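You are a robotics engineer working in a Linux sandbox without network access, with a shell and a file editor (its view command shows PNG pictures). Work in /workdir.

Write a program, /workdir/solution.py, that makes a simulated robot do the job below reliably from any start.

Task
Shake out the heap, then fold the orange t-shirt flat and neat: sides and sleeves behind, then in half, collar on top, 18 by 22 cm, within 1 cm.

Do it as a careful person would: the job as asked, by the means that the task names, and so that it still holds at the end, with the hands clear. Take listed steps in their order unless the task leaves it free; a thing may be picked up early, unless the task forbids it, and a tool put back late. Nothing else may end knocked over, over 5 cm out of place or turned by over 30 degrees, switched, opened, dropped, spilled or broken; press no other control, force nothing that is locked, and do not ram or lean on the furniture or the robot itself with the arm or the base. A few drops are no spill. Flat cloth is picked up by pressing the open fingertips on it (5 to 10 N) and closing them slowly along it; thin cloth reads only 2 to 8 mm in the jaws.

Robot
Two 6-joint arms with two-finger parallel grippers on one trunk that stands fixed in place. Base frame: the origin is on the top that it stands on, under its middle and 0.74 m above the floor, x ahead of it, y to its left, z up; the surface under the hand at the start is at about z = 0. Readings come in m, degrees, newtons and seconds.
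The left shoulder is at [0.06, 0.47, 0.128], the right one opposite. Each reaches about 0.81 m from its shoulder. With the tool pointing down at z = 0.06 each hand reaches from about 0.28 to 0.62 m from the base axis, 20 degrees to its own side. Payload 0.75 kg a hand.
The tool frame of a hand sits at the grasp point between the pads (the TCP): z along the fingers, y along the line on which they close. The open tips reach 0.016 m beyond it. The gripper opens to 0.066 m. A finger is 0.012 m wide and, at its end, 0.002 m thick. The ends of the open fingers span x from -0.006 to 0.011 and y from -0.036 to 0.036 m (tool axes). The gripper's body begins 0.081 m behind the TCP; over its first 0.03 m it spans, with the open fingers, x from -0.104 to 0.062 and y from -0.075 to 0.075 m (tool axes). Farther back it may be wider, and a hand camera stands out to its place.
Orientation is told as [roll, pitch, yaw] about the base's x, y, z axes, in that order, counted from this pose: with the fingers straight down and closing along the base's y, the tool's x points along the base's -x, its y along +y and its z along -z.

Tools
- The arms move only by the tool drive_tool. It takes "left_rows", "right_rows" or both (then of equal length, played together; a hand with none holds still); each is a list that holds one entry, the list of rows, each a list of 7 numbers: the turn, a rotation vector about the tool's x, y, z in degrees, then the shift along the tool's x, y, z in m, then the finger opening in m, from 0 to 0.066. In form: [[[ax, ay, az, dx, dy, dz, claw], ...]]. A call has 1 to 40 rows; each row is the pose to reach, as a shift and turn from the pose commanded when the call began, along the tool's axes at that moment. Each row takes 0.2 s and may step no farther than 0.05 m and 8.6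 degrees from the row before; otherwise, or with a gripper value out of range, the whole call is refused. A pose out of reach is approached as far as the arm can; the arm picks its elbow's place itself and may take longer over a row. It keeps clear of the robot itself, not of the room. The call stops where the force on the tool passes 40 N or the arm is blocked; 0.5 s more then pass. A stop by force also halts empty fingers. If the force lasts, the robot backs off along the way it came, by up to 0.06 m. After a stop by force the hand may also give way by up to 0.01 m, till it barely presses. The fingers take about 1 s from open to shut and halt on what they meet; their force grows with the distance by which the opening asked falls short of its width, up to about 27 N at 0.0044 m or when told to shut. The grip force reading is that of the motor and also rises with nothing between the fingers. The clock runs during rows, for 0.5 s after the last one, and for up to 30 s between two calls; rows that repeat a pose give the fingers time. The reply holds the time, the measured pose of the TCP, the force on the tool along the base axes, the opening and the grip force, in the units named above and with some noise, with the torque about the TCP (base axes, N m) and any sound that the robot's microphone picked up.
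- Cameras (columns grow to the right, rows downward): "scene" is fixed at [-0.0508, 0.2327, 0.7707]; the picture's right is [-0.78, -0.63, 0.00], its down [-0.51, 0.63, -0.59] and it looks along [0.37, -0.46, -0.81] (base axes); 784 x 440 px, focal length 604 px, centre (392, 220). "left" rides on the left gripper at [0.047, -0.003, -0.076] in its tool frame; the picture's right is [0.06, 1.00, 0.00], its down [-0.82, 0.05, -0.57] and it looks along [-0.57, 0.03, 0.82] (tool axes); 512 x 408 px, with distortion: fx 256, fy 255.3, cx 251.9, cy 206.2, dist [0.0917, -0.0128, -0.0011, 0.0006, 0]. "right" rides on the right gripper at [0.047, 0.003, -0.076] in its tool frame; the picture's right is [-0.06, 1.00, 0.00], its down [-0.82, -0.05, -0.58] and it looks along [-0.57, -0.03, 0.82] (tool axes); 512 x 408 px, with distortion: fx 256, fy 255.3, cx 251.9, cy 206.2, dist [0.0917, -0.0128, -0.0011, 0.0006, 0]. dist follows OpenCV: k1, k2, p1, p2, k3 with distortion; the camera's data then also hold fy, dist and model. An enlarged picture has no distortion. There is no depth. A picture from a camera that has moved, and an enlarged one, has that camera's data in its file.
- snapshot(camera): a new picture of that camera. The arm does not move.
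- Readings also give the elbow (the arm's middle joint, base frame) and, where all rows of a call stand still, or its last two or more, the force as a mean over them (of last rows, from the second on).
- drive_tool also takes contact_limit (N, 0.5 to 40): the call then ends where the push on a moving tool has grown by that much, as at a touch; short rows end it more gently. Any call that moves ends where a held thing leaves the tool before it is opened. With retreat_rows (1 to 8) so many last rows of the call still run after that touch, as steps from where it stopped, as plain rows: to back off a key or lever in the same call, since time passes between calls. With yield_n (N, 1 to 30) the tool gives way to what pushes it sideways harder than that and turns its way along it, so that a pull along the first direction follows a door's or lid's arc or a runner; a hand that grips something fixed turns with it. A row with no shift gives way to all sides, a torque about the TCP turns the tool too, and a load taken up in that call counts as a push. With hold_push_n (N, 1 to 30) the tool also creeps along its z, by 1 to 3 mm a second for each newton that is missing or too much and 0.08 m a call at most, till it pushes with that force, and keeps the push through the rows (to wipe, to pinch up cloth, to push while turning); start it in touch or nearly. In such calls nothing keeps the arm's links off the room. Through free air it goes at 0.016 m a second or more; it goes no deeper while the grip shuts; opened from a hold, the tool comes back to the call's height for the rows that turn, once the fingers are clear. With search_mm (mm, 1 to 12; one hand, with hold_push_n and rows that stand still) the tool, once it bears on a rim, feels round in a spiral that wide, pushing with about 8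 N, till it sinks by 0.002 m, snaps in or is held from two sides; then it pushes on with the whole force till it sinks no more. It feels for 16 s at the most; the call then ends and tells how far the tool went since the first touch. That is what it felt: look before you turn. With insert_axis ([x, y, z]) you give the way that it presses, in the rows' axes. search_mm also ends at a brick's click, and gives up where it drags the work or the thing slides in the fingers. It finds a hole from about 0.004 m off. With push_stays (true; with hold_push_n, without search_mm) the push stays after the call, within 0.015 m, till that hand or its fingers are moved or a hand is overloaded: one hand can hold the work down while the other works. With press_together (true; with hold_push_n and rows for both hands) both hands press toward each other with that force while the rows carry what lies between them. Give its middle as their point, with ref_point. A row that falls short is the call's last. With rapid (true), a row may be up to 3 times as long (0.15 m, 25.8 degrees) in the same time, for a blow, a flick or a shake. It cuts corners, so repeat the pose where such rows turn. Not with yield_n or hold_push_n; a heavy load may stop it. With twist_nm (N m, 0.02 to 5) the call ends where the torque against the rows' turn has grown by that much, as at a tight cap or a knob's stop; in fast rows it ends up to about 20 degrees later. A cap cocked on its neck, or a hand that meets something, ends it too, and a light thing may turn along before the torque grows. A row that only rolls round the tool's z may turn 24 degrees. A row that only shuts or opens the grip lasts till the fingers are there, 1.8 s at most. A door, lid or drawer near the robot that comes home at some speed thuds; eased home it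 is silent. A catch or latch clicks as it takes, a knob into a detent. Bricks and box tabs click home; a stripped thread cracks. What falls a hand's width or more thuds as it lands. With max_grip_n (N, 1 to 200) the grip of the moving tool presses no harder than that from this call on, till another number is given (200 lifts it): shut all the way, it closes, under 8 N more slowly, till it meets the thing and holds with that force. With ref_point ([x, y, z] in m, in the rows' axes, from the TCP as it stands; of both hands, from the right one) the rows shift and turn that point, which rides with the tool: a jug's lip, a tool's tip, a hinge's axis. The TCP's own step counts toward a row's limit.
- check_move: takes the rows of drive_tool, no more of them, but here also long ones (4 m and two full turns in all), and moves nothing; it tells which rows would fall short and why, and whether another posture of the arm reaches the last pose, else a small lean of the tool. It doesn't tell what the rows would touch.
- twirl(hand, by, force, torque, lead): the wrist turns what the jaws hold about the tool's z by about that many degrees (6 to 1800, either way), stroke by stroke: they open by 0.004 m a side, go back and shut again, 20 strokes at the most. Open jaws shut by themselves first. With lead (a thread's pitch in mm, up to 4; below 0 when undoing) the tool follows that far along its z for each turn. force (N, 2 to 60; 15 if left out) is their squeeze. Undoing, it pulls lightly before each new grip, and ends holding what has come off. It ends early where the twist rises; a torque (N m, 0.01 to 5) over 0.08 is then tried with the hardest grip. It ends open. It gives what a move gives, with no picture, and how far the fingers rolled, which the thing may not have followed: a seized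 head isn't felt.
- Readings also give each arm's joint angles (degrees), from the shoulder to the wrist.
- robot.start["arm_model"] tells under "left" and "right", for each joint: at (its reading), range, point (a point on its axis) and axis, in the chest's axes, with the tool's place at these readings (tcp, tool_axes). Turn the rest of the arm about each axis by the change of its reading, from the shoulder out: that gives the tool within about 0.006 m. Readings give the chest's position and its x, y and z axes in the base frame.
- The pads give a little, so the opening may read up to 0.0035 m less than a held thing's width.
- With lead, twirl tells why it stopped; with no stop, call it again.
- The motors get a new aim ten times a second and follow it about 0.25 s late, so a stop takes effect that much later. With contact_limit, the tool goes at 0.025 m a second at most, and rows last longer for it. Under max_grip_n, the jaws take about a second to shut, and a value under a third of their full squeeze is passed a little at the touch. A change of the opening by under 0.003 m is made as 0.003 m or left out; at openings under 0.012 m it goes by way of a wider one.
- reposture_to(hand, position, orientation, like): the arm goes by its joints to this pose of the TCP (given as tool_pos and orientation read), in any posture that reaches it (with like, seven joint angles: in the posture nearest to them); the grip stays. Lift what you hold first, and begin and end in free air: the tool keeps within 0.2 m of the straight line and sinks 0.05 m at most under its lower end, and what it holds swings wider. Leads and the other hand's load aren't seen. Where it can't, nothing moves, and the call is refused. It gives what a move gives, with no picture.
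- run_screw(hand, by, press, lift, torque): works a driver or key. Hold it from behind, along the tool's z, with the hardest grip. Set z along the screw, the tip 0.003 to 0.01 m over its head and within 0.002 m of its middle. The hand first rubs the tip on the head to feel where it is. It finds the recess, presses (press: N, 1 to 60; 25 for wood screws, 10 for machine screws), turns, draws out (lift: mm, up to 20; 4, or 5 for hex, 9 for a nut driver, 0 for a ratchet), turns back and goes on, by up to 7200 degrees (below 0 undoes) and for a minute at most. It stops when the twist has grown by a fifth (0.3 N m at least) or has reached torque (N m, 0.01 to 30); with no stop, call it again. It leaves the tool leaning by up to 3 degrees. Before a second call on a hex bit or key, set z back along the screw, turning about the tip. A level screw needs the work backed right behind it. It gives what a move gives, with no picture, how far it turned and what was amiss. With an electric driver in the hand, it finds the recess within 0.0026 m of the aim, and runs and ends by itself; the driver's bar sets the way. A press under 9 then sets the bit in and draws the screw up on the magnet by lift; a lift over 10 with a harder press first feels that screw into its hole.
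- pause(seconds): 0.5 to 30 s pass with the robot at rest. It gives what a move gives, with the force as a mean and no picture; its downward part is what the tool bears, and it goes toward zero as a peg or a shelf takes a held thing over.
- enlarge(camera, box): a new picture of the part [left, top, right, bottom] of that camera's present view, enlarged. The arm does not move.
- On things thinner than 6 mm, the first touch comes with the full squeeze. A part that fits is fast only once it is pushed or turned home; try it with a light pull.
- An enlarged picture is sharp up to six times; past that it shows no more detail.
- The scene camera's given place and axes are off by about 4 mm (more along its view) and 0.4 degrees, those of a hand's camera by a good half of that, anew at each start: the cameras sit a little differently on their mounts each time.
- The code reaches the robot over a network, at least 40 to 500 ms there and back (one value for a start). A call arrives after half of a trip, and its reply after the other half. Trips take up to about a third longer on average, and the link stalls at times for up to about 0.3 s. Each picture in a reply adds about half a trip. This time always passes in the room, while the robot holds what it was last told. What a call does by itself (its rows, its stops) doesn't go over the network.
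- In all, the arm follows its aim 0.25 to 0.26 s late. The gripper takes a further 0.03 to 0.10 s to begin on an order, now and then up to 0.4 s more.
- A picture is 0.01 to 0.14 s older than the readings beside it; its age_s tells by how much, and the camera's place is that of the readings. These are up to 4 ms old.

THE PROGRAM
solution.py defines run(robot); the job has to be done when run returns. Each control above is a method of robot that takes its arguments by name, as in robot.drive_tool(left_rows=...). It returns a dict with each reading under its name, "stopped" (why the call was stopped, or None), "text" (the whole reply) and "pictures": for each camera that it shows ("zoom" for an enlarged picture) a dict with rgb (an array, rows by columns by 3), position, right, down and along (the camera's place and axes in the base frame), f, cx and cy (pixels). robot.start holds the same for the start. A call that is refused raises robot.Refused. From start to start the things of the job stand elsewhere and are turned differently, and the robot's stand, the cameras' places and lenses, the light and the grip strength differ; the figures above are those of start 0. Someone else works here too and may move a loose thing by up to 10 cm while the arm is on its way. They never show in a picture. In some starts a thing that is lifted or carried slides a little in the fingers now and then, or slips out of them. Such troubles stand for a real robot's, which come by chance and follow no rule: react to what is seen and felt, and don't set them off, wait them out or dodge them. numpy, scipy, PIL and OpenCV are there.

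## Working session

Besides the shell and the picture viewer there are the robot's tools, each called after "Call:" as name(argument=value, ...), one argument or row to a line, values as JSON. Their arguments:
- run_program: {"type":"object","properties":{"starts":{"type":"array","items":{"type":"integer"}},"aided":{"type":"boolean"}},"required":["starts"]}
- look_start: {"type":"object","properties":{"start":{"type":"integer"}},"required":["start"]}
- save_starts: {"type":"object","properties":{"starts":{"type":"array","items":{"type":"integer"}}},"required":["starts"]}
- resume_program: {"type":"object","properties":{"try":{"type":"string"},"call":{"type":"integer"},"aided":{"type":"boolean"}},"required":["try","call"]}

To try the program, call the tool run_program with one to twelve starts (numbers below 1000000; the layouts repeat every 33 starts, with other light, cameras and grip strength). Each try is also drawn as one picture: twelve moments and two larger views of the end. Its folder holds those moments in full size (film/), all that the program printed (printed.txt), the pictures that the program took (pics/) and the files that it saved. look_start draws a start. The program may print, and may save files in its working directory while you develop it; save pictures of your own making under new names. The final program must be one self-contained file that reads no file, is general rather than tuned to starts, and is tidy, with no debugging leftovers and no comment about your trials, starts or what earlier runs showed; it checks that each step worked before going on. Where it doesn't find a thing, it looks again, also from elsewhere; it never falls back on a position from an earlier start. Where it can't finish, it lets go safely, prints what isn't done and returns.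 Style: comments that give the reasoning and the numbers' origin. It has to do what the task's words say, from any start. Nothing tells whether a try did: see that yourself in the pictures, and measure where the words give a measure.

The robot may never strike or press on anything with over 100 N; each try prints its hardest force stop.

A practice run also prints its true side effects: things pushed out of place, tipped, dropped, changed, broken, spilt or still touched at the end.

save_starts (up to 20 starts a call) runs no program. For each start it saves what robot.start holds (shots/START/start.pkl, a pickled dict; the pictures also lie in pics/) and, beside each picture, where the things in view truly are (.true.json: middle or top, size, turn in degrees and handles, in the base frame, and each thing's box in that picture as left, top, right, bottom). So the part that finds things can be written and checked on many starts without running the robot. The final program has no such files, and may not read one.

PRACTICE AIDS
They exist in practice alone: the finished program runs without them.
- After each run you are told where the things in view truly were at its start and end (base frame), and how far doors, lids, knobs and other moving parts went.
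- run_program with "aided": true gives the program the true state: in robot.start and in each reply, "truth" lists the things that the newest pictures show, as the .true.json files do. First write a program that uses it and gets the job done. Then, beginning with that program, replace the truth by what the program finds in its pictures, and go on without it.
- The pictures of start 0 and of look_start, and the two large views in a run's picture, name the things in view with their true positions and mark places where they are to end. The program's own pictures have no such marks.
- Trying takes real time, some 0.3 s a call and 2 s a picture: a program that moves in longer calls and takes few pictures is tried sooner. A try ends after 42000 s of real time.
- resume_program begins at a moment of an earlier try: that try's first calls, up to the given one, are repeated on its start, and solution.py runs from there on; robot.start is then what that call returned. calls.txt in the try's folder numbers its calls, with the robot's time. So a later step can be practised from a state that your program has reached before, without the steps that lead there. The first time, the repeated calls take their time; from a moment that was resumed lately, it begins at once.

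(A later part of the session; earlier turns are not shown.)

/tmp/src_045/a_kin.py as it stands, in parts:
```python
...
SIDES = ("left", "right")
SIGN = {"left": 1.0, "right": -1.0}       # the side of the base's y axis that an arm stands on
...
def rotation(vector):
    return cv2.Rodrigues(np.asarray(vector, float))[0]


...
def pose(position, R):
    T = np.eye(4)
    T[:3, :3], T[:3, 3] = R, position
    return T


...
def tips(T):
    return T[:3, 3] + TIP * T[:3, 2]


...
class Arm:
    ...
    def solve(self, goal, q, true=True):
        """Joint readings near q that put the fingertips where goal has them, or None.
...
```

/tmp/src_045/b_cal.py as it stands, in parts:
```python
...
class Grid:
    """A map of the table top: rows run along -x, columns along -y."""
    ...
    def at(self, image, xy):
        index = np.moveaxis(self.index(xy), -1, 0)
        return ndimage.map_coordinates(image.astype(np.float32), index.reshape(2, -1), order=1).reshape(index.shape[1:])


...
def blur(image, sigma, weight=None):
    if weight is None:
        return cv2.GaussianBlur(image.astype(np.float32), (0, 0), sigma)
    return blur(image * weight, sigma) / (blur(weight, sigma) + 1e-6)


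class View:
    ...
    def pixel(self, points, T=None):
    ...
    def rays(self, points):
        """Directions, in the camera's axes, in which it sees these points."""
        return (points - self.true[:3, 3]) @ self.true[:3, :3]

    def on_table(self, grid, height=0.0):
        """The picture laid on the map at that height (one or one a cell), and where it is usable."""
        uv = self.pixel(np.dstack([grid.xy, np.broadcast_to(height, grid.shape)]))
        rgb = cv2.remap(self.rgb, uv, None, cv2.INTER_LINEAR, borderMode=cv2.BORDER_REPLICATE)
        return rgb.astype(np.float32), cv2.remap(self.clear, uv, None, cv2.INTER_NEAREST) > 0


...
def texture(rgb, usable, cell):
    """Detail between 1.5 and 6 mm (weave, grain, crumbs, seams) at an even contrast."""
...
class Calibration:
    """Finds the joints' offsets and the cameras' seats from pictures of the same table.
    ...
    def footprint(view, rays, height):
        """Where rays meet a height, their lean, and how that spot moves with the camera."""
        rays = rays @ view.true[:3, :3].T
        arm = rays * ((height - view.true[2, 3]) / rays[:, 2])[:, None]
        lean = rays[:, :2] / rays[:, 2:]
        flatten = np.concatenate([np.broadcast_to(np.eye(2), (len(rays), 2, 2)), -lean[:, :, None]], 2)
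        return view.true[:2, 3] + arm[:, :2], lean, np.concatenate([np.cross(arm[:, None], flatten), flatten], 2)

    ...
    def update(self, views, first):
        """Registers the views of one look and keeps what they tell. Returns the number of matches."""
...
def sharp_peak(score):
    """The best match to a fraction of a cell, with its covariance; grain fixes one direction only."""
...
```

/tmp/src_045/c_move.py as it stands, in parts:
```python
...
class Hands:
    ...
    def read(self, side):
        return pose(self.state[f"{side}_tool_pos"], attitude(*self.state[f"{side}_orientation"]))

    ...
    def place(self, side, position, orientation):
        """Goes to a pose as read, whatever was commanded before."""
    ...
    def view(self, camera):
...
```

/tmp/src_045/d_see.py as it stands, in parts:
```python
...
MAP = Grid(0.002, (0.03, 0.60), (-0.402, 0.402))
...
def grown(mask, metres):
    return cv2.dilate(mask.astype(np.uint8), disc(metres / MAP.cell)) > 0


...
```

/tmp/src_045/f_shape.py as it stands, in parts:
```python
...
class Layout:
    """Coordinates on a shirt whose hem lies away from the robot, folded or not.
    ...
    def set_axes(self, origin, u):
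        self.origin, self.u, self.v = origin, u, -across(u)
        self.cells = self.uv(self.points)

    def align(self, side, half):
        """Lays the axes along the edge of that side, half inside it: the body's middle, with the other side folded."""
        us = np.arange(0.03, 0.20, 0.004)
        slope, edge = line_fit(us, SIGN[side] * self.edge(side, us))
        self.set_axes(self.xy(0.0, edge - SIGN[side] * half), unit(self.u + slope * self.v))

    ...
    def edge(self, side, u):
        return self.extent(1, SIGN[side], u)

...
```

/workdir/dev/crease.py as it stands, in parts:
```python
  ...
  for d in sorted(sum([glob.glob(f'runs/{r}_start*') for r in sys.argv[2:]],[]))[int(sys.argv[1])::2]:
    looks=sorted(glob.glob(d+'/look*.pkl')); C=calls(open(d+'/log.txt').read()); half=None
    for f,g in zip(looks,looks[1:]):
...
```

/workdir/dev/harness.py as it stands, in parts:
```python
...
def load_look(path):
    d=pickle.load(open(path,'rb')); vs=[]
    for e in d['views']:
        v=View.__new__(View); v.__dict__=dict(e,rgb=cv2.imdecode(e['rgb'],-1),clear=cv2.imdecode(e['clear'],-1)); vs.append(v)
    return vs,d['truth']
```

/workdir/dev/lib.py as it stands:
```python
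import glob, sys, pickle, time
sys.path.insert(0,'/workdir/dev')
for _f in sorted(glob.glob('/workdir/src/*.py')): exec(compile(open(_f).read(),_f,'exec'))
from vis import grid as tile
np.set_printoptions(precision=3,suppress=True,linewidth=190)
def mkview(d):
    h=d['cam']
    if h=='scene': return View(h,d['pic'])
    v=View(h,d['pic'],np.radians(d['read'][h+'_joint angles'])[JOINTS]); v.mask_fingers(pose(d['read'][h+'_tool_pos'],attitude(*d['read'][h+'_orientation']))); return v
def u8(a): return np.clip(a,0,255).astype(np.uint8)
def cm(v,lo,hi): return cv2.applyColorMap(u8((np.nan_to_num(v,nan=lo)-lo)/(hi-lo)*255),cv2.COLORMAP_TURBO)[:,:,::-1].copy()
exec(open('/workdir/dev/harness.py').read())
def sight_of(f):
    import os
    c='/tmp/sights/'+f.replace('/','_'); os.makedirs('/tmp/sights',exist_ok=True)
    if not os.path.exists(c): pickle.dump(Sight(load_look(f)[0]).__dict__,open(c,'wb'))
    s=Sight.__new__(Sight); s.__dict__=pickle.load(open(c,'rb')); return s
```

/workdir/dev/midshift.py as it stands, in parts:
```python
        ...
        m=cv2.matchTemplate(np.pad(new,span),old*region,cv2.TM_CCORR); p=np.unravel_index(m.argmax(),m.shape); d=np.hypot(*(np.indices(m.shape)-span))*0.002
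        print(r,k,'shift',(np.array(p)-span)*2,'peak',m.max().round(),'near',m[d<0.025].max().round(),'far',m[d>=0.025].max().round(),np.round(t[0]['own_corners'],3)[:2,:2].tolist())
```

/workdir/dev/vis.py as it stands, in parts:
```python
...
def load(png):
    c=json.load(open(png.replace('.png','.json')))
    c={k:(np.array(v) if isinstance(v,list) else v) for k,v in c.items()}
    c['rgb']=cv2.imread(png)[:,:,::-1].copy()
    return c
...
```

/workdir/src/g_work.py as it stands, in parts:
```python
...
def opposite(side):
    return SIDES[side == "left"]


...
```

Call:
run_program(
  starts=[82,83,84,85,86,87,88,89,90,91,92,93],
  aided=true,
)

```text
start 82: the program ran to its end; ended at 484 s after 352 calls; force stops 0; side effects: none; picture: runs/046_start82/film.png
truly, at the start (base frame, m): orange t-shirt middle [0.253, 0.056, 0.032], its own corners (two of the hem, then the upper outer ends) [[0.174, 0.051, 0.001], [0.246, 0.06, 0.001], [0.304, -0.042, 0.001], [0.197, 0.132, 0.001]], the middle of its top edge [0.337, 0.035, 0.005], 21% lying open
truly, at the end (base frame, m): orange t-shirt middle [0.406, 0.0, 0.014], its own corners (two of the hem, then the upper outer ends) [[0.528, 0.034, 0.009], [0.534, -0.058, 0.011], [0.382, -0.01, 0.005], [0.38, -0.01, 0.02]], the middle of its top edge [0.475, -0.002, 0.019], 29% lying open
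The shirt is folded to 19.0 by 22.4 cm.
Not done: that is more than 1 cm off 18 by 22 cm.

start 83: the program ran to its end; ended at 357 s after 272 calls; force stops 0; side effects: none; picture: runs/046_start83/film.png
truly, at the start (base frame, m): orange t-shirt middle [0.304, 0.056, 0.032], its own corners (two of the hem, then the upper outer ends) [[0.226, 0.04, 0.001], [0.296, 0.058, 0.001], [0.367, -0.035, 0.001], [0.238, 0.124, 0.001]], the middle of its top edge [0.39, 0.045, 0.005], 21% lying open
truly, at the end (base frame, m): orange t-shirt middle [0.402, 0.001, 0.016], its own corners (two of the hem, then the upper outer ends) [[0.519, 0.037, 0.01], [0.53, -0.029, 0.02], [0.358, 0.028, 0.018], [0.404, -0.045, 0.015]], the middle of its top edge [0.479, 0.0, 0.011], 26% lying open
The shirt is folded to 17.7 by 22.1 cm.

start 84: the program ran to its end; ended at 377 s after 248 calls; force stops 0; side effects: none; picture: runs/046_start84/film.png
truly, at the start (base frame, m): orange t-shirt middle [0.234, 0.025, 0.032], its own corners (two of the hem, then the upper outer ends) [[0.155, 0.035, 0.001], [0.228, 0.029, 0.001], [0.264, -0.082, 0.001], [0.194, 0.11, 0.001]], the middle of its top edge [0.312, -0.014, 0.005], 20% lying open
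truly, at the end (base frame, m): orange t-shirt middle [0.394, -0.002, 0.015], its own corners (two of the hem, then the upper outer ends) [[0.512, 0.023, 0.01], [0.52, -0.031, 0.018], [0.362, 0.052, 0.014], [0.394, -0.021, 0.02]], the middle of its top edge [0.467, -0.026, 0.02], 27% lying open
The shirt is folded to 17.3 by 22.9 cm.

start 85: the program ran to its end; ended at 362 s after 251 calls; force stops 0; side effects: none; picture: runs/046_start85/film.png
truly, at the start (base frame, m): orange t-shirt middle [0.334, 0.101, 0.032], its own corners (two of the hem, then the upper outer ends) [[0.256, 0.117, 0.001], [0.329, 0.106, 0.001], [0.357, -0.007, 0.001], [0.3, 0.19, 0.001]], the middle of its top edge [0.41, 0.058, 0.005], 21% lying open
truly, at the end (base frame, m): orange t-shirt middle [0.388, -0.001, 0.015], its own corners (two of the hem, then the upper outer ends) [[0.503, 0.035, 0.017], [0.505, -0.034, 0.019], [0.354, -0.018, 0.005], [0.397, -0.028, 0.026]], the middle of its top edge [0.458, -0.016, 0.009], 27% lying open
The shirt is folded to 18.3 by 21.8 cm.

start 86: the program ran to its end; ended at 360 s after 271 calls; force stops 0; side effects: none; picture: runs/046_start86/film.png
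truly, at the start (base frame, m): orange t-shirt middle [0.257, 0.031, 0.032], its own corners (two of the hem, then the upper outer ends) [[0.179, 0.019, 0.001], [0.25, 0.034, 0.001], [0.316, -0.062, 0.001], [0.195, 0.103, 0.001]], the middle of its top edge [0.343, 0.017, 0.005], 21% lying open
truly, at the end (base frame, m): orange t-shirt middle [0.395, 0.004, 0.014], its own corners (two of the hem, then the upper outer ends) [[0.527, 0.049, 0.01], [0.523, -0.012, 0.016], [0.369, 0.029, 0.014], [0.373, -0.027, 0.021]], the middle of its top edge [0.469, 0.003, 0.008], 29% lying open
The shirt is folded to 17.9 by 23.0 cm.
Not done: that is more than 1 cm off 18 by 22 cm.

start 87: the program ran to its end; ended at 409 s after 248 calls; force stops 0; side effects: none; picture: runs/046_start87/film.png
truly, at the start (base frame, m): orange t-shirt middle [0.285, 0.051, 0.032], its own corners (two of the hem, then the upper outer ends) [[0.206, 0.057, 0.001], [0.279, 0.055, 0.001], [0.32, -0.054, 0.001], [0.242, 0.135, 0.001]], the middle of its top edge [0.365, 0.017, 0.005], 20% lying open
truly, at the end (base frame, m): orange t-shirt middle [0.409, 0.004, 0.014], its own corners (two of the hem, then the upper outer ends) [[0.522, 0.036, 0.014], [0.53, -0.029, 0.015], [0.38, 0.028, 0.013], [0.404, -0.009, 0.02]], the middle of its top edge [0.488, -0.014, 0.013], 28% lying open
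The shirt is folded to 18.7 by 21.5 cm.

start 88: the program ran to its end; ended at 428 s after 248 calls; force stops 0; side effects: none; picture: runs/046_start88/film.png
truly, at the start (base frame, m): orange t-shirt middle [0.236, 0.07, 0.032], its own corners (two of the hem, then the upper outer ends) [[0.158, 0.055, 0.001], [0.229, 0.072, 0.001], [0.297, -0.022, 0.001], [0.172, 0.139, 0.001]], the middle of its top edge [0.322, 0.058, 0.005], 21% lying open
truly, at the end (base frame, m): orange t-shirt middle [0.404, -0.005, 0.015], its own corners (two of the hem, then the upper outer ends) [[0.513, 0.007, 0.012], [0.529, -0.033, 0.017], [0.363, 0.03, 0.012], [0.409, -0.029, 0.015]], the middle of its top edge [0.482, -0.031, 0.013], 26% lying open
The shirt is folded to 17.7 by 21.9 cm.

start 89: the program ran to its end; ended at 363 s after 248 calls; force stops 0; side effects: none; picture: runs/046_start89/film.png
truly, at the start (base frame, m): orange t-shirt middle [0.333, 0.027, 0.032], its own corners (two of the hem, then the upper outer ends) [[0.256, 0.045, 0.001], [0.328, 0.032, 0.001], [0.354, -0.082, 0.001], [0.302, 0.116, 0.001]], the middle of its top edge [0.408, -0.018, 0.005], 21% lying open
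truly, at the end (base frame, m): orange t-shirt middle [0.406, 0.007, 0.014], its own corners (two of the hem, then the upper outer ends) [[0.514, 0.05, 0.009], [0.526, -0.028, 0.019], [0.375, 0.04, 0.015], [0.418, -0.026, 0.02]], the middle of its top edge [0.484, -0.01, 0.011], 28% lying open
The shirt is folded to 18.5 by 21.8 cm.

start 90: the program ran to its end; ended at 333 s after 248 calls; force stops 0; side effects: none; picture: runs/046_start90/film.png
truly, at the start (base frame, m): orange t-shirt middle [0.303, 0.001, 0.032], its own corners (two of the hem, then the upper outer ends) [[0.232, -0.035, 0.001], [0.295, 0.001, 0.001], [0.388, -0.07, 0.001], [0.222, 0.049, 0.001]], the middle of its top edge [0.389, 0.013, 0.005], 20% lying open
truly, at the end (base frame, m): orange t-shirt middle [0.398, 0.001, 0.016], its own corners (two of the hem, then the upper outer ends) [[0.516, 0.026, 0.01], [0.521, -0.022, 0.013], [0.353, 0.024, 0.012], [0.399, -0.019, 0.019]], the middle of its top edge [0.435, -0.021, 0.037], 26% lying open
The shirt is folded to 17.8 by 21.5 cm.

start 91: the program ran to its end; ended at 335 s after 248 calls; force stops 0; side effects: none; picture: runs/046_start91/film.png
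truly, at the start (base frame, m): orange t-shirt middle [0.264, -0.094, 0.032], its own corners (two of the hem, then the upper outer ends) [[0.185, -0.089, 0.001], [0.258, -0.09, 0.001], [0.301, -0.198, 0.001], [0.219, -0.011, 0.001]], the middle of its top edge [0.344, -0.127, 0.005], 21% lying open
truly, at the end (base frame, m): orange t-shirt middle [0.399, 0.007, 0.015], its own corners (two of the hem, then the upper outer ends) [[0.503, 0.046, 0.017], [0.503, -0.025, 0.018], [0.355, 0.038, 0.019], [0.407, -0.007, 0.01]], the middle of its top edge [0.482, 0.007, 0.032], 26% lying open
The shirt is folded to 18.6 by 21.3 cm.

start 92: the program ran to its end; ended at 373 s after 251 calls; force stops 0; side effects: none; picture: runs/046_start92/film.png
truly, at the start (base frame, m): orange t-shirt middle [0.267, 0.017, 0.032], its own corners (two of the hem, then the upper outer ends) [[0.189, 0.005, 0.001], [0.26, 0.02, 0.001], [0.326, -0.076, 0.001], [0.205, 0.089, 0.001]], the middle of its top edge [0.353, 0.003, 0.005], 21% lying open
truly, at the end (base frame, m): orange t-shirt middle [0.414, 0.002, 0.016], its own corners (two of the hem, then the upper outer ends) [[0.533, 0.026, 0.017], [0.533, -0.005, 0.016], [0.394, 0.044, 0.009], [0.408, -0.039, 0.013]], the middle of its top edge [0.49, 0.0, 0.012], 26% lying open
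The shirt is folded to 16.9 by 21.6 cm.
Not done: that is more than 1 cm off 18 by 22 cm.

start 93: the program ran to its end; ended at 424 s after 272 calls; force stops 0; side effects: none; picture: runs/046_start93/film.png
truly, at the start (base frame, m): orange t-shirt middle [0.328, 0.039, 0.032], its own corners (two of the hem, then the upper outer ends) [[0.249, 0.034, 0.001], [0.321, 0.043, 0.001], [0.378, -0.059, 0.001], [0.272, 0.116, 0.001]], the middle of its top edge [0.412, 0.017, 0.005], 21% lying open
truly, at the end (base frame, m): orange t-shirt middle [0.395, 0.001, 0.015], its own corners (two of the hem, then the upper outer ends) [[0.511, 0.023, 0.013], [0.514, -0.032, 0.018], [0.372, 0.0, 0.008], [0.386, -0.033, 0.028]], the middle of its top edge [0.471, 0.004, 0.007], 27% lying open
The shirt is folded to 18.3 by 22.4 cm.
```

```bash
cd /workdir; ls runs/046_start84/*.pkl; python3 dev/wid.py 046; for s in 82 83 86 93; do echo $s $(grep -h ^STEP runs/046_start$s/log.txt | awk '{print $2}'); done; cat dev/tops.py; cat dev/vis.py | head -40
```

```text
runs/046_start84/look015_shake_out.pkl
runs/046_start84/look040_open_collar.pkl
runs/046_start84/look067_spread_sleeves.pkl
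runs/046_start84/look093_pull_shoulders.pkl
runs/046_start84/look119_pull_hem.pkl
runs/046_start84/look145_fold_sidel.pkl
runs/046_start84/look179_fold_sider.pkl
runs/046_start84/look213_fold_half.pkl
runs/046_start84/look247_end.pkl
runs/046_start84/moves.pkl
runs/046_start84/snap153_fold_sidel_down.pkl
runs/046_start84/snap161_fold_sidel_held.pkl
runs/046_start84/snap166_fold_sidel_risen.pkl
runs/046_start84/snap187_fold_sider_down.pkl
runs/046_start84/snap195_fold_sider_held.pkl
runs/046_start84/snap200_fold_sider_risen.pkl
runs/046_start84/snap221_fold_half_down.pkl
runs/046_start84/snap229_fold_half_held.pkl
runs/046_start84/snap234_fold_half_risen.pkl
046 start w0 w1 top1 | hem2 mid2 top2 | W | len top L
[[ 82 304 244 241 183 182 183 190 428 404 224]
 [ 83 318 242 244 174 175 170 177 430 408 221]
 [ 84 314 250 250 169 168 172 173 435 418 229]
 [ 85 313 252 258 176 183 189 183 424 417 218]
 [ 86 319 252 249 178 176 171 179 432 407 230]
 [ 87 317 250 250 180 180 180 187 436 425 215]
 [ 88 312 245 241 169 170 174 177 437 374 219]
 [ 89 314 250 246 177 174 172 185 434 423 218]
 [ 90 317 247 249 169 169 170 178 437 416 215]
 [ 91 314 250 245 178 180 174 186 441 430 213]
 [ 92 317 246 243 164 157 158 169 440 410 216]
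 [ 93 314 250 247 178 175 176 183 435 420 224]] [ 87.5  314.35 248.44 246.83 174.56 174.   174.08 180.58 434.08 412.58 220.17] [ 3.61  3.91  3.34  4.63  5.72  7.36  7.68  6.16  4.91 14.52  5.54]
[[ 1.    0.2   0.33 -0.41 -0.39 -0.51 -0.52  0.32  0.2  -0.1 ]
 [ 0.2   1.    0.74  0.28  0.3   0.35  0.24 -0.06  0.54  0.14]
 [ 0.33  0.74  1.    0.09  0.29  0.46  0.06 -0.4   0.49  0.01]
 [-0.41  0.28  0.09  1.    0.92  0.71  0.93 -0.45  0.33  0.11]
 [-0.39  0.3   0.29  0.92  1.    0.88  0.88 -0.58  0.24  0.01]
 [-0.51  0.35  0.46  0.71  0.88  1.    0.74 -0.66  0.11  0.04]
 [-0.52  0.24  0.06  0.93  0.88  0.74  1.   -0.32  0.31 -0.16]
 [ 0.32 -0.06 -0.4  -0.45 -0.58 -0.66 -0.32  1.    0.09 -0.39]
 [ 0.2   0.54  0.49  0.33  0.24  0.11  0.31  0.09  1.   -0.23]
 [-0.1   0.14  0.01  0.11  0.01  0.04 -0.16 -0.39 -0.23  1.  ]]
[ 3.45  3.74  3.2   4.44  5.48  7.05  7.35  5.89  4.7  13.9   5.3 ]
4 [2] [0.49] [5.25]
6 [3] [0.75] [6.54]
7 [2, 3] [ 0.79 -0.34] [5.63]
7 [4, 5, 6] [ 1.01 -0.18  0.22] [2.04]
7 [5] [0.74] [2.77]
10 [8] [-0.44] [4.89]
10 [9] [-0.09] [5.16]
82 shake_out open_collar stretch stretch stretch spread_sleeves stretch pull_shoulders pull_hem fold_sidel fold_sider fold_half end
83 shake_out open_collar spread_sleeves pull_shoulders pull_hem fold_sidel fold_sider fold_half end
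86 shake_out open_collar spread_sleeves pull_shoulders pull_hem fold_sidel fold_sider fold_half end
93 shake_out open_collar spread_sleeves pull_shoulders pull_hem fold_sidel fold_sider fold_half end
import sys; sys.path.insert(0,'/workdir/dev')
from lib import *
# tops.py tag views cols run_start...
ims=[]
for n in sys.argv[4:]:
    r,s=n.split('_'); fs=sorted(glob.glob(f'runs/{r}_start{s}/look*{sys.argv[1]}*.pkl'))
    if not fs: continue
    vs,t=load_look(fs[-1]); c=np.array(t[0]['corners'])[:,:2].mean(0) if t else np.array([0.42,0.0])
    for k in sys.argv[2].split(','):
        g=Grid(0.0009,(c[0]-0.14,c[0]+0.14),(c[1]-0.12,c[1]+0.12)); rgb,u=vs[int(k)].on_table(g,0.025); im=u8(rgb*(150/np.median(rgb[...,1])))
        L=im[...,1].astype(np.float32); im=u8(im*0.9+(1.0*(L-blur(L,0.012/g.cell)))[...,None])
        if t: cv2.circle(im,tuple(g.index(t[0]['neck'][:2]).round().astype(int)[::-1].tolist()),3,(255,0,255),-1)
        cv2.putText(im,n+(f" z{t[0]['top_z']*1000:.0f}" if t else ''),(3,12),0,0.45,(0,0,0)); ims.append(im)
tile(ims,int(sys.argv[3]))
import numpy as np, cv2, json, pickle
def load(png):
    c=json.load(open(png.replace('.png','.json')))
    c={k:(np.array(v) if isinstance(v,list) else v) for k,v in c.items()}
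    c['rgb']=cv2.imread(png)[:,:,::-1].copy()
    return c
def project(c,P):
    d=np.asarray(P,float)-c['position']
    z=d@c['along']; zz=np.where(z>1e-3,z,np.nan)
    x=d@c['right']/zz; y=d@c['down']/zz
    if c.get('dist') is not None:
        k1,k2,p1,p2,k3=c['dist']; r2=x*x+y*y; r2=np.where(r2<2.5,r2,np.nan); g=1+r2*(k1+r2*(k2+r2*k3))
        x,y=x*g+2*p1*x*y+p2*(r2+2*x*x), y*g+p1*(r2+2*y*y)+2*p2*x*y
    return np.stack([c['cx']+c['f']*x, c['cy']+c.get('fy',c['f'])*y],-1)
def top(c,x0=-0.2,x1=0.7,y0=-0.65,y1=0.65,res=0.002,z=0.,grid=True):
    xs=np.arange(x1,x0,-res); ys=np.arange(y1,y0,-res)
    X,Y=np.meshgrid(xs,ys,indexing='ij')
    uv=np.nan_to_num(project(c,np.stack([X,Y,np.full_like(X,z)],-1)),nan=-100).astype(np.float32)
    im=cv2.remap(c['rgb'],uv[...,0]-0.5,uv[...,1]-0.5,cv2.INTER_LINEAR)
    if grid:
        for x in np.arange(np.ceil(x0*10)/10,x1,0.1):
            r=int(round((x1-x)/res)); im[r:r+1,::4]=(0,255,255); cv2.putText(im,f'{x:.1f}',(0,r),0,0.35,(0,255,255))
        for y in np.arange(np.ceil(y0*10)/10,y1,0.1):
            r=int(round((y1-y)/res)); im[::4,r:r+1]=(0,255,255); cv2.putText(im,f'{y:.1f}',(r,10),0,0.35,(0,255,255))
    return im
def grid(ims,cols,out='/tmp/m.png'):
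    h=max(i.shape[0] for i in ims); w=max(i.shape[1] for i in ims)
    rows=(len(ims)+cols-1)//cols
    m=np.zeros((rows*h,cols*w,3),np.uint8)
    for k,i in enumerate(ims):
        if i.ndim==2: i=np.dstack([i]*3)
        m[k//cols*h:k//cols*h+i.shape[0],k%cols*w:k%cols*w+i.shape[1]]=i
    cv2.imwrite(out,m[:,:,::-1])
```

```bash
cd /workdir; cat > dev/reg.py <<'EOF'
import sys,os,re; os.environ['OPENBLAS_NUM_THREADS']='1'; sys.path.insert(0,'/workdir/dev')
from lib import *
cv2.setNumThreads(1)
def load_snap(f):
    d=pickle.load(open(f,'rb')); d['views']=load_look(f)[0]; return d
G=Grid(0.001,(0.05,0.62),(-0.36,0.36))
def reference(f):
    vs,_=load_look(f); s=sight_of(f)
    t=[texture(*v.on_table(G,0.0),G.cell) for v in vs]
    ref=sum(a for a,_ in t)/np.maximum(sum(w for _,w in t),1)
    return ref.astype(np.float32),(MAP.at(grown(s.mask,0.015),G.xy)<0.5)&(sum(w for _,w in t)>1.5)
def register(view,ref,wood,show=None):
    T0=view.read.copy(); T0=view.true.copy(); x=np.zeros(6)
    for span in (12,5,4):
        det,w=texture(*view.on_table(G,0.0),G.cell)
        dist=np.linalg.norm(G.xy-view.true[:2,3],axis=2)
        ok=cv2.blur((w*wood*(dist<2.0*view.true[2,3])).astype(np.float32),(31,31))
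        half=15; rim=half+span; P=[]
        for r in range(rim,G.shape[0]-rim,14):
            for c in range(rim,G.shape[1]-rim,14):
                if ok[r,c]>0.9:
                    sc=cv2.matchTemplate(ref[r-rim:r+rim+1,c-rim:c+rim+1],det[r-half:r+half+1,c-half:c+half+1],cv2.TM_CCORR_NORMED)
                    p=sharp_peak(sc)
                    if p is not None: P.append((G.place((r,c)),G.place(np.array([r,c])+p[0]-span),p[1]*G.cell**2))
        if len(P)<4: return None
        here,there,C=map(np.array,zip(*P)); rays=view.rays(np.c_[here,np.zeros(len(here))])
        prior=np.diag(np.r_[np.radians([1.0]*3),[0.005]*3]**-2.0)
        for width in (6,3,2,1.5,1.5):
            spot,_,J=Calibration.footprint(view,rays,np.zeros(len(here))); miss=spot-there; W=np.linalg.inv(C*3)
            W/=(1+np.einsum('ni,nij,nj->n',miss,W,miss)/width**2)[:,None,None]
            H=prior+np.einsum('nik,nij,njl->kl',J,W,J); g=prior@x+np.einsum('nik,nij,nj->k',J,W,miss)
            x=x-np.linalg.solve(H,g); view.true=pose(T0[:3,3]+x[3:],rotation(x[:3])@T0[:3,:3])
    return view.true@np.linalg.inv(T0),len(P),np.linalg.inv(H),x
if __name__=='__main__':
    out={}
    for d in sorted(glob.glob('runs/046_start*'))[int(sys.argv[1])::2]:
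        for f in sorted(glob.glob(d+'/look*fold*.pkl')):
            tag=re.search(r'look\d+_(\w+)',f)[1]; ref,wood=reference(f)
            for g in sorted(glob.glob(d+f'/snap*_{tag}_*.pkl')):
                S=load_snap(g)
                for v in S['views'][:2]:
                    c0=v.true[:3,3].copy(); r=register(v,ref,wood); tip=tips(S['where'][v.camera])
                    if r is None: out[g,v.camera]=None; continue
                    M,n,C,x=r; new=M[:3,:3]@tip+M[:3,3]; J=np.c_[-np.cross(np.eye(3),tip-c0).T*-1,np.eye(3)]
                    out[g,v.camera]=dict(err=new-tip,n=n,sd=np.sqrt(np.diag(J@C@J.T)),turn=np.degrees(x[:3]),true=v.true,tip=tip)
    pickle.dump(out,open(f'/tmp/reg{sys.argv[1]}.pkl','wb'))
EOF
time (python3 dev/reg.py 0 & python3 dev/reg.py 1; wait)
cat > /tmp/a.py <<'EOF'
import pickle,re,numpy as np
np.set_printoptions(linewidth=220,suppress=True,precision=1)
R={}
for i in (0,1): R.update(pickle.load(open(f'/tmp/reg{i}.pkl','rb')))
for step,cam in (('sidel','left'),('sider','right'),('sidel','right'),('sider','left'),('half','left'),('half','right')):
    print(step,cam)
    for s in range(82,94):
        row=[]
        for ph in ('down','held','risen'):
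            k=[k for k in R if f'start{s}/' in k[0] and f'{step}_{ph}' in k[0] and k[1]==cam]
            r=R[sorted(k)[-1]] if k else None
            row.append('%5.1f %5.1f %5.1f (n%3d sd%.1f)'%(*r['err']*1000,r['n'],r['sd'][:2].max()*1000) if r else '-'.center(30))
        print(' ',s,*row,sep=' | ')
EOF
python3 /tmp/a.py
```

```text
sidel left
  | 82 |               -                |               -                |               -               
  | 83 |               -                |               -                |  -5.1   3.4  -6.9 (n 20 sd1.7)
  | 84 |               -                |               -                |               -               
  | 85 |               -                |               -                |   2.6   0.2  -2.9 (n  5 sd3.4)
  | 86 |               -                |               -                |  -2.0  -1.9  -2.2 (n 12 sd1.9)
  | 87 |               -                |               -                |   1.5   3.1   0.6 (n 21 sd1.9)
  | 88 |               -                |               -                |   3.4  -4.0   0.4 (n  5 sd3.2)
  | 89 |               -                |               -                |  -5.3  -9.2   4.3 (n 23 sd1.4)
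  | 90 |               -                |               -                |   4.3  -3.2  -3.1 (n 44 sd1.2)
  | 91 |               -                |               -                |  -1.9  -0.4  -2.1 (n  5 sd2.1)
  | 92 |               -                |               -                |   2.5   5.9  -0.3 (n 14 sd1.8)
  | 93 |               -                |               -                |   1.9   2.8   3.7 (n 31 sd1.5)
sider right
  | 82 |               -                |               -                |               -               
  | 83 |               -                |               -                |  -4.1   2.7   4.4 (n 41 sd1.4)
  | 84 |               -                |               -                |   6.7  -0.6   2.8 (n  4 sd2.7)
  | 85 |               -                |               -                |   3.2   0.1   1.0 (n 15 sd2.2)
  | 86 |               -                |               -                |   4.1   1.5  -2.4 (n 20 sd1.4)
  | 87 |               -                |               -                |  -0.1  -3.1  -2.6 (n 11 sd2.9)
  | 88 |               -                |               -                |  -5.6   2.6  -1.1 (n  8 sd1.9)
  | 89 |               -                |               -                |  -1.3  -6.3  -4.2 (n 56 sd1.1)
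  | 90 |               -                |               -                |  -1.8  -1.2  -1.0 (n 58 sd1.0)
  | 91 |               -                |               -                |   0.5   1.9  -1.2 (n  8 sd3.2)
  | 92 |               -                |               -                |  -6.3   2.6  -3.7 (n  6 sd3.6)
  | 93 |               -                |               -                |  -4.0  -1.3   6.7 (n 15 sd1.8)
sidel right
  | 82 |               -                |               -                |               -               
  | 83 |               -                |               -                |  -2.6   2.3   3.0 (n 11 sd3.0)
  | 84 |               -                |               -                |               -               
  | 85 |               -                |               -                |               -               
  | 86 |               -                |               -                |               -               
  | 87 |               -                |               -                |               -               
  | 88 |               -                |               -                |               -               
  | 89 |               -                |               -                |  -4.7  -6.1   1.2 (n 10 sd3.1)
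  | 90 |               -                |               -                |               -               
  | 91 |               -                |               -                |  -3.3   3.7  -0.6 (n  5 sd3.9)
  | 92 |               -                |               -                |               -               
  | 93 |               -                |               -                |               -               
sider left
  | 82 |               -                |               -                |  -6.0   0.7   5.0 (n 20 sd2.8)
  | 83 |               -                |               -                |  -1.2   3.2  -0.7 (n  4 sd4.5)
  | 84 |               -                |               -                |  -3.0  -0.7  -0.7 (n  5 sd3.1)
  | 85 |               -                |               -                |   3.1   4.2   1.8 (n  9 sd4.3)
  | 86 |               -                |               -                |  -5.7  -2.3   2.2 (n 39 sd2.2)
  | 87 |               -                |               -                |  -0.0   0.7  -2.7 (n 48 sd2.1)
  | 88 |               -                |               -                |  -6.4  -2.6   3.1 (n 50 sd2.1)
  | 89 |               -                |               -                |               -               
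  | 90 |               -                |               -                |   4.3  -1.5  -1.0 (n 51 sd1.7)
  | 91 |               -                |               -                |               -               
  | 92 |               -                |               -                |  -2.9  -1.7   0.0 (n 28 sd2.8)
  | 93 |               -                |               -                |   4.0  -2.3   2.0 (n 39 sd2.3)
half left
  | 82 |               -                |               -                |               -               
  | 83 |               -                |               -                |  -1.8   1.9  -4.0 (n 12 sd3.0)
  | 84 |               -                |               -                |   2.0  -0.3   1.4 (n  8 sd3.3)
  | 85 |               -                |               -                |   4.5   4.2  -0.2 (n  6 sd3.1)
  | 86 |               -                |               -                |   2.2  -3.9  -1.3 (n 18 sd2.1)
  | 87 |               -                |               -                |  -3.2   1.4  -5.8 (n  7 sd3.3)
  | 88 |               -                |               -                |               -               
  | 89 |               -                |               -                |   4.4   3.5   0.6 (n  6 sd3.3)
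  | 90 |               -                |               -                |               -               
  | 91 |               -                |               -                |   2.9  -2.5   0.0 (n  9 sd2.2)
  | 92 |               -                |               -                |               -               
  | 93 |               -                |               -                |               -               
half right
  | 82 |               -                |               -                |               -               
  | 83 |               -                |               -                |   1.7  -2.6   1.9 (n  8 sd2.9)
  | 84 |               -                |               -                |  -1.6   2.2  -2.8 (n 15 sd2.7)
  | 85 |               -                |               -                |               -               
  | 86 |               -                |               -                |  -2.0   1.4   1.2 (n  9 sd3.2)
  | 87 |               -                |               -                |               -               
  | 88 |               -                |               -                |               -               
  | 89 |               -                |               -                |  -0.5  -2.6  -0.4 (n 14 sd2.5)
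  | 90 |               -                |               -                |   0.5  -0.4   5.0 (n 15 sd2.4)
  | 91 |               -                |               -                |               -               
  | 92 |               -                |               -                |               -               
  | 93 |               -                |               -                |   5.0  -6.5   0.8 (n  5 sd3.1)
real	1m3.776s
user	1m40.220s
sys	0m2.058s
```

```bash
cd /workdir; cat > dev/snapview.py <<'EOF'
import sys; sys.path.insert(0,'/workdir/dev')
from lib import *
# snapview.py run starts(comma) step phases(comma) cams(comma) cols [scale]
ims=[]
for s in sys.argv[2].split(','):
    for ph in sys.argv[4].split(','):
        f=sorted(glob.glob(f'runs/{sys.argv[1]}_start{s}/snap*{sys.argv[3]}_{ph}.pkl'))[-1]; vs,t=load_look(f); d=pickle.load(open(f,'rb'))
        for v in vs:
            if v.camera not in sys.argv[5].split(','): continue
            im=u8(v.rgb*(150/np.median(v.rgb[...,1]))).copy()
            for m in list(t[0]['own_corners'])+[t[0]['neck']]: cv2.circle(im,tuple(v.pixel(np.array(m)).round().astype(int).tolist()),4,(255,0,255),-1)
            cv2.putText(im,f'{s} {ph} {v.camera}',(3,16),0,0.6,(0,0,0),2)
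            k=float(sys.argv[7]) if len(sys.argv)>7 else 1
            ims.append(cv2.resize(im,None,fx=k,fy=k,interpolation=cv2.INTER_AREA))
tile(ims,int(sys.argv[6]))
EOF
rm -f /tmp/m.png; python3 dev/snapview.py 046 92,87,84 sider down,held,risen right 3
```

```text
(no output)
```

View /tmp/m.png

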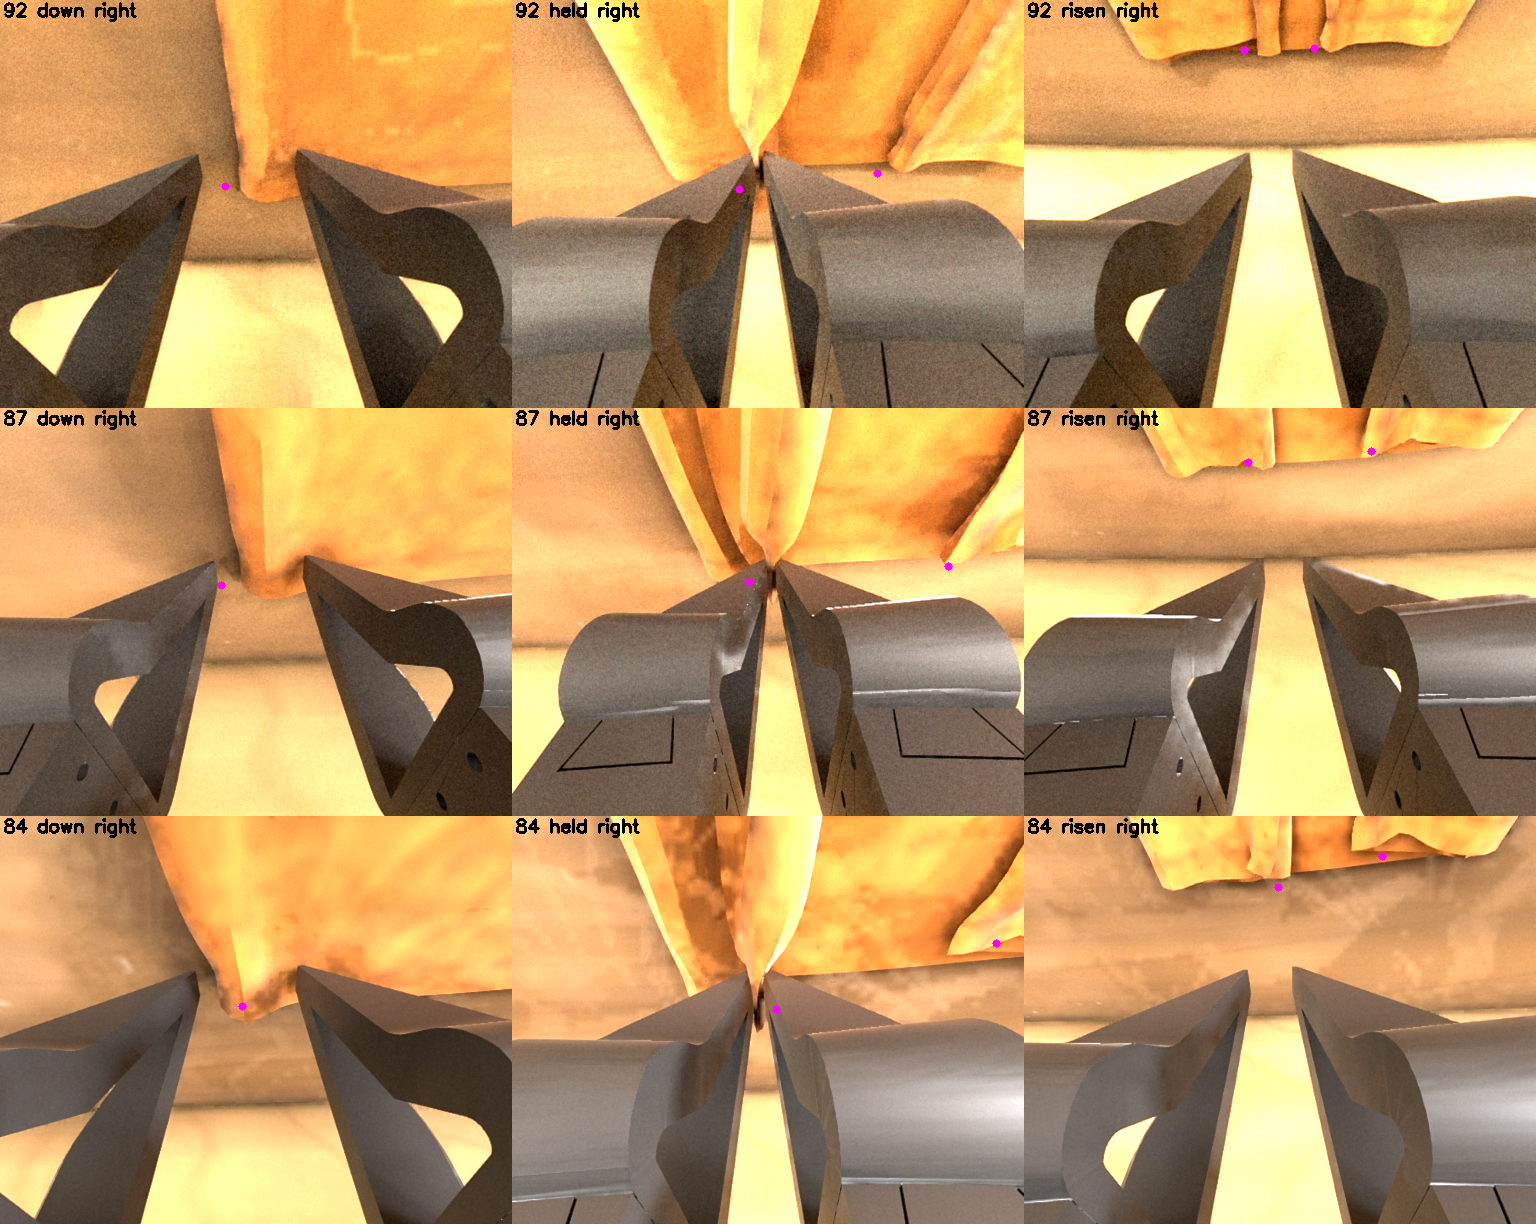

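```bash
cd /workdir; cat > dev/split.py <<'EOF'
import sys,os,re; os.environ['OPENBLAS_NUM_THREADS']='1'; sys.path.insert(0,'/workdir/dev')
from lib import *
cv2.setNumThreads(1)
np.set_printoptions(precision=1)
rows=[]
for d in sorted(glob.glob('runs/046_start*')):
    looks=sorted(glob.glob(d+'/look*.pkl'))
    for f,g in zip(looks,looks[1:]):
        if 'fold_side' not in f: continue
        side='left' if f.endswith('l.pkl') else 'right'; k=SIGN[side]; L=Layout(sight_of(f))
        if side=='left': half=L.half
        else: L.align(side,half)
        N=Layout(sight_of(g)); N.set_axes(L.origin,L.u)
        S={ph:pickle.load(open(sorted(glob.glob(d+f'/snap*side{side[0]}_{ph}.pkl'))[-1],'rb')) for ph in('down','held','risen')}
        T=[pickle.load(open(f,'rb'))['truth'][0]]+[S[p]['truth'][0] for p in S]+[pickle.load(open(g,'rb'))['truth'][0]]
        uv=lambda p:L.uv(np.array(p)[...,:2])*[1,k]*1000
        def hemc(t):
            c=uv(t['corners']); c=c[np.argsort(c[:,0])[:2]]; return c[np.argsort(-c[:,1])]
        i=0 if side=='left' else 1
        rows.append(dict(d=d[-2:],side=side,own=np.array([uv(t['own_corners']) for t in T]),corners=np.array([hemc(t) for t in T]),
             hand=np.array([uv(tips(S[p]['where'][side])) for p in S]),far=np.array([uv(tips(S[p]['where'][opposite(side)])) for p in S]),
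             e0=L.edge(side,np.arange(0.01,0.4,0.01))*1000,e1=N.edge(side,np.arange(0.01,0.4,0.01))*1000,o0=L.edge(opposite(side),np.arange(0.01,0.4,0.01))*1000,o1=N.edge(opposite(side),np.arange(0.01,0.4,0.01))*1000,L=(L.origin,L.u,L.v)))
pickle.dump(rows,open('/tmp/split.pkl','wb'))
for side in SIDES:
    print(side,'own corner v: look held end | other own corner look held end | hand down held | true crease corner held risen end | true other corner look held end | seen crease u=20,60,120,180 | seen other before/after u=60')
    for r in rows:
        if r['side']!=side: continue
        i=0 if side=='left' else 1
        f=lambda a:' '.join('%4.0f'%x for x in np.ravel(a))
        print(r['d'],f(r['own'][[0,2,4],i,1]),f(r['own'][[0,2,4],1-i,1]),f(r['hand'][:2,1]),f(r['corners'][2:,0,1]),f(r['corners'][[0,2,4],1,1]),f(r['e1'][[1,5,11,17]]),f([r['o0'][5],r['o1'][5]]),sep=' | ')
EOF
python3 dev/split.py
```

```text
left own corner v: look held end | other own corner look held end | hand down held | true crease corner held risen end | true other corner look held end | seen crease u=20,60,120,180 | seen other before/after u=60
82 |  134   76   37 | -135 -130 -130 |  128   78 |   88   95   95 | -143 -141 -141 |   94   94   98   99 |  147  143
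83 |  155   60   38 | -160 -146 -146 |  147   58 |   94   95   95 | -160 -146 -146 |   94   94   94   93 |  159  149
84 |  148   59   41 | -152 -146 -146 |  144   62 |   94   98   98 | -152 -146 -146 |   95   98   98   99 |  157  151
85 |  144   51   35 | -161 -156 -156 |  149   58 |   89   93   93 | -161 -156 -156 |   98   96   97   96 |  155  151
86 |  141   62   53 | -160 -153 -153 |  146   60 |   96   97   97 | -160 -153 -153 |   98   99   98  100 |  159  153
87 |  159   58   46 | -157 -147 -147 |  150   56 |  105  106  106 | -157 -147 -147 |  104  103  100   99 |  158  148
88 |  159   68   26 | -147 -139 -140 |  139   65 |   79   92   92 | -147 -139 -140 |   86   92   95   96 |  155  149
89 |  165   66   55 | -146 -139 -139 |  145   62 |  101  105  105 | -146 -139 -139 |  100   99  101   99 |  156  148
90 |  157   57   36 | -157 -148 -148 |  147   58 |   90   89   89 | -157 -148 -148 |   92   96   98  100 |  159  149
91 |  168   66   55 | -150 -143 -143 |  151   56 |  101  104  104 | -150 -143 -143 |   96   99  101   98 |  156  152
92 |  156   53   34 | -165 -153 -153 |  154   52 |   97   98   98 | -165 -153 -153 |   98   99   95   95 |  160  150
93 |  153   68   34 | -155 -149 -149 |  139   69 |   91   96   96 | -155 -149 -149 |   98   98  100   98 |  155  151
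right own corner v: look held end | other own corner look held end | hand down held | true crease corner held risen end | true other corner look held end | seen crease u=20,60,120,180 | seen other before/after u=60
82 |  139   71   73 |  -28  -22  -22 |  145   63 |  105  106  106 |  -86  -81  -81 |  107   99   97   93 |   88   80
83 |  158   58   46 |  -26  -21  -21 |  152   57 |   96   97   97 |  -83  -79  -79 |   94   98   97   97 |   83   77
84 |  154   61   33 |  -33  -20  -20 |  144   60 |   92   92   92 |  -90  -78  -78 |   92   88   88   86 |   91   79
85 |  164   68   50 |  -27  -21  -21 |  145   60 |   98   99   99 |  -85  -78  -78 |   90   88   87   91 |   93   85
86 |  163   56   26 |  -44  -35  -35 |  150   57 |   94   94   94 |  -88  -80  -80 |   95   92   91   91 |   91   83
87 |  160   60   39 |  -33  -24  -24 |  149   57 |   90   92   92 |  -93  -83  -83 |   89   95   96   93 |   92   84
88 |  152   50   35 |  -15   -5   -5 |  152   54 |   95   98   98 |  -81  -70  -70 |  104  101   93   88 |   83   73
89 |  149   59   41 |  -46  -38  -38 |  145   62 |   84   88   88 |  -96  -89  -89 |   95   95   94   90 |   90   84
90 |  159   56   33 |  -25  -16  -16 |  151   54 |   92   92   92 |  -78  -70  -70 |   93   93   90   86 |   86   78
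91 |  149   48   20 |  -49  -42  -42 |  152   56 |   87   85   85 |  -98  -91  -91 |   94   91   91   96 |   94   86
92 |  162   49   24 |  -25  -14  -14 |  158   46 |   89   88   88 |  -89  -77  -77 |   88   85   89   90 |   90   76
93 |  157   57   41 |  -26  -16  -16 |  150   55 |   96   97   97 |  -88  -77  -77 |   97   96   96   93 |   89   79
```

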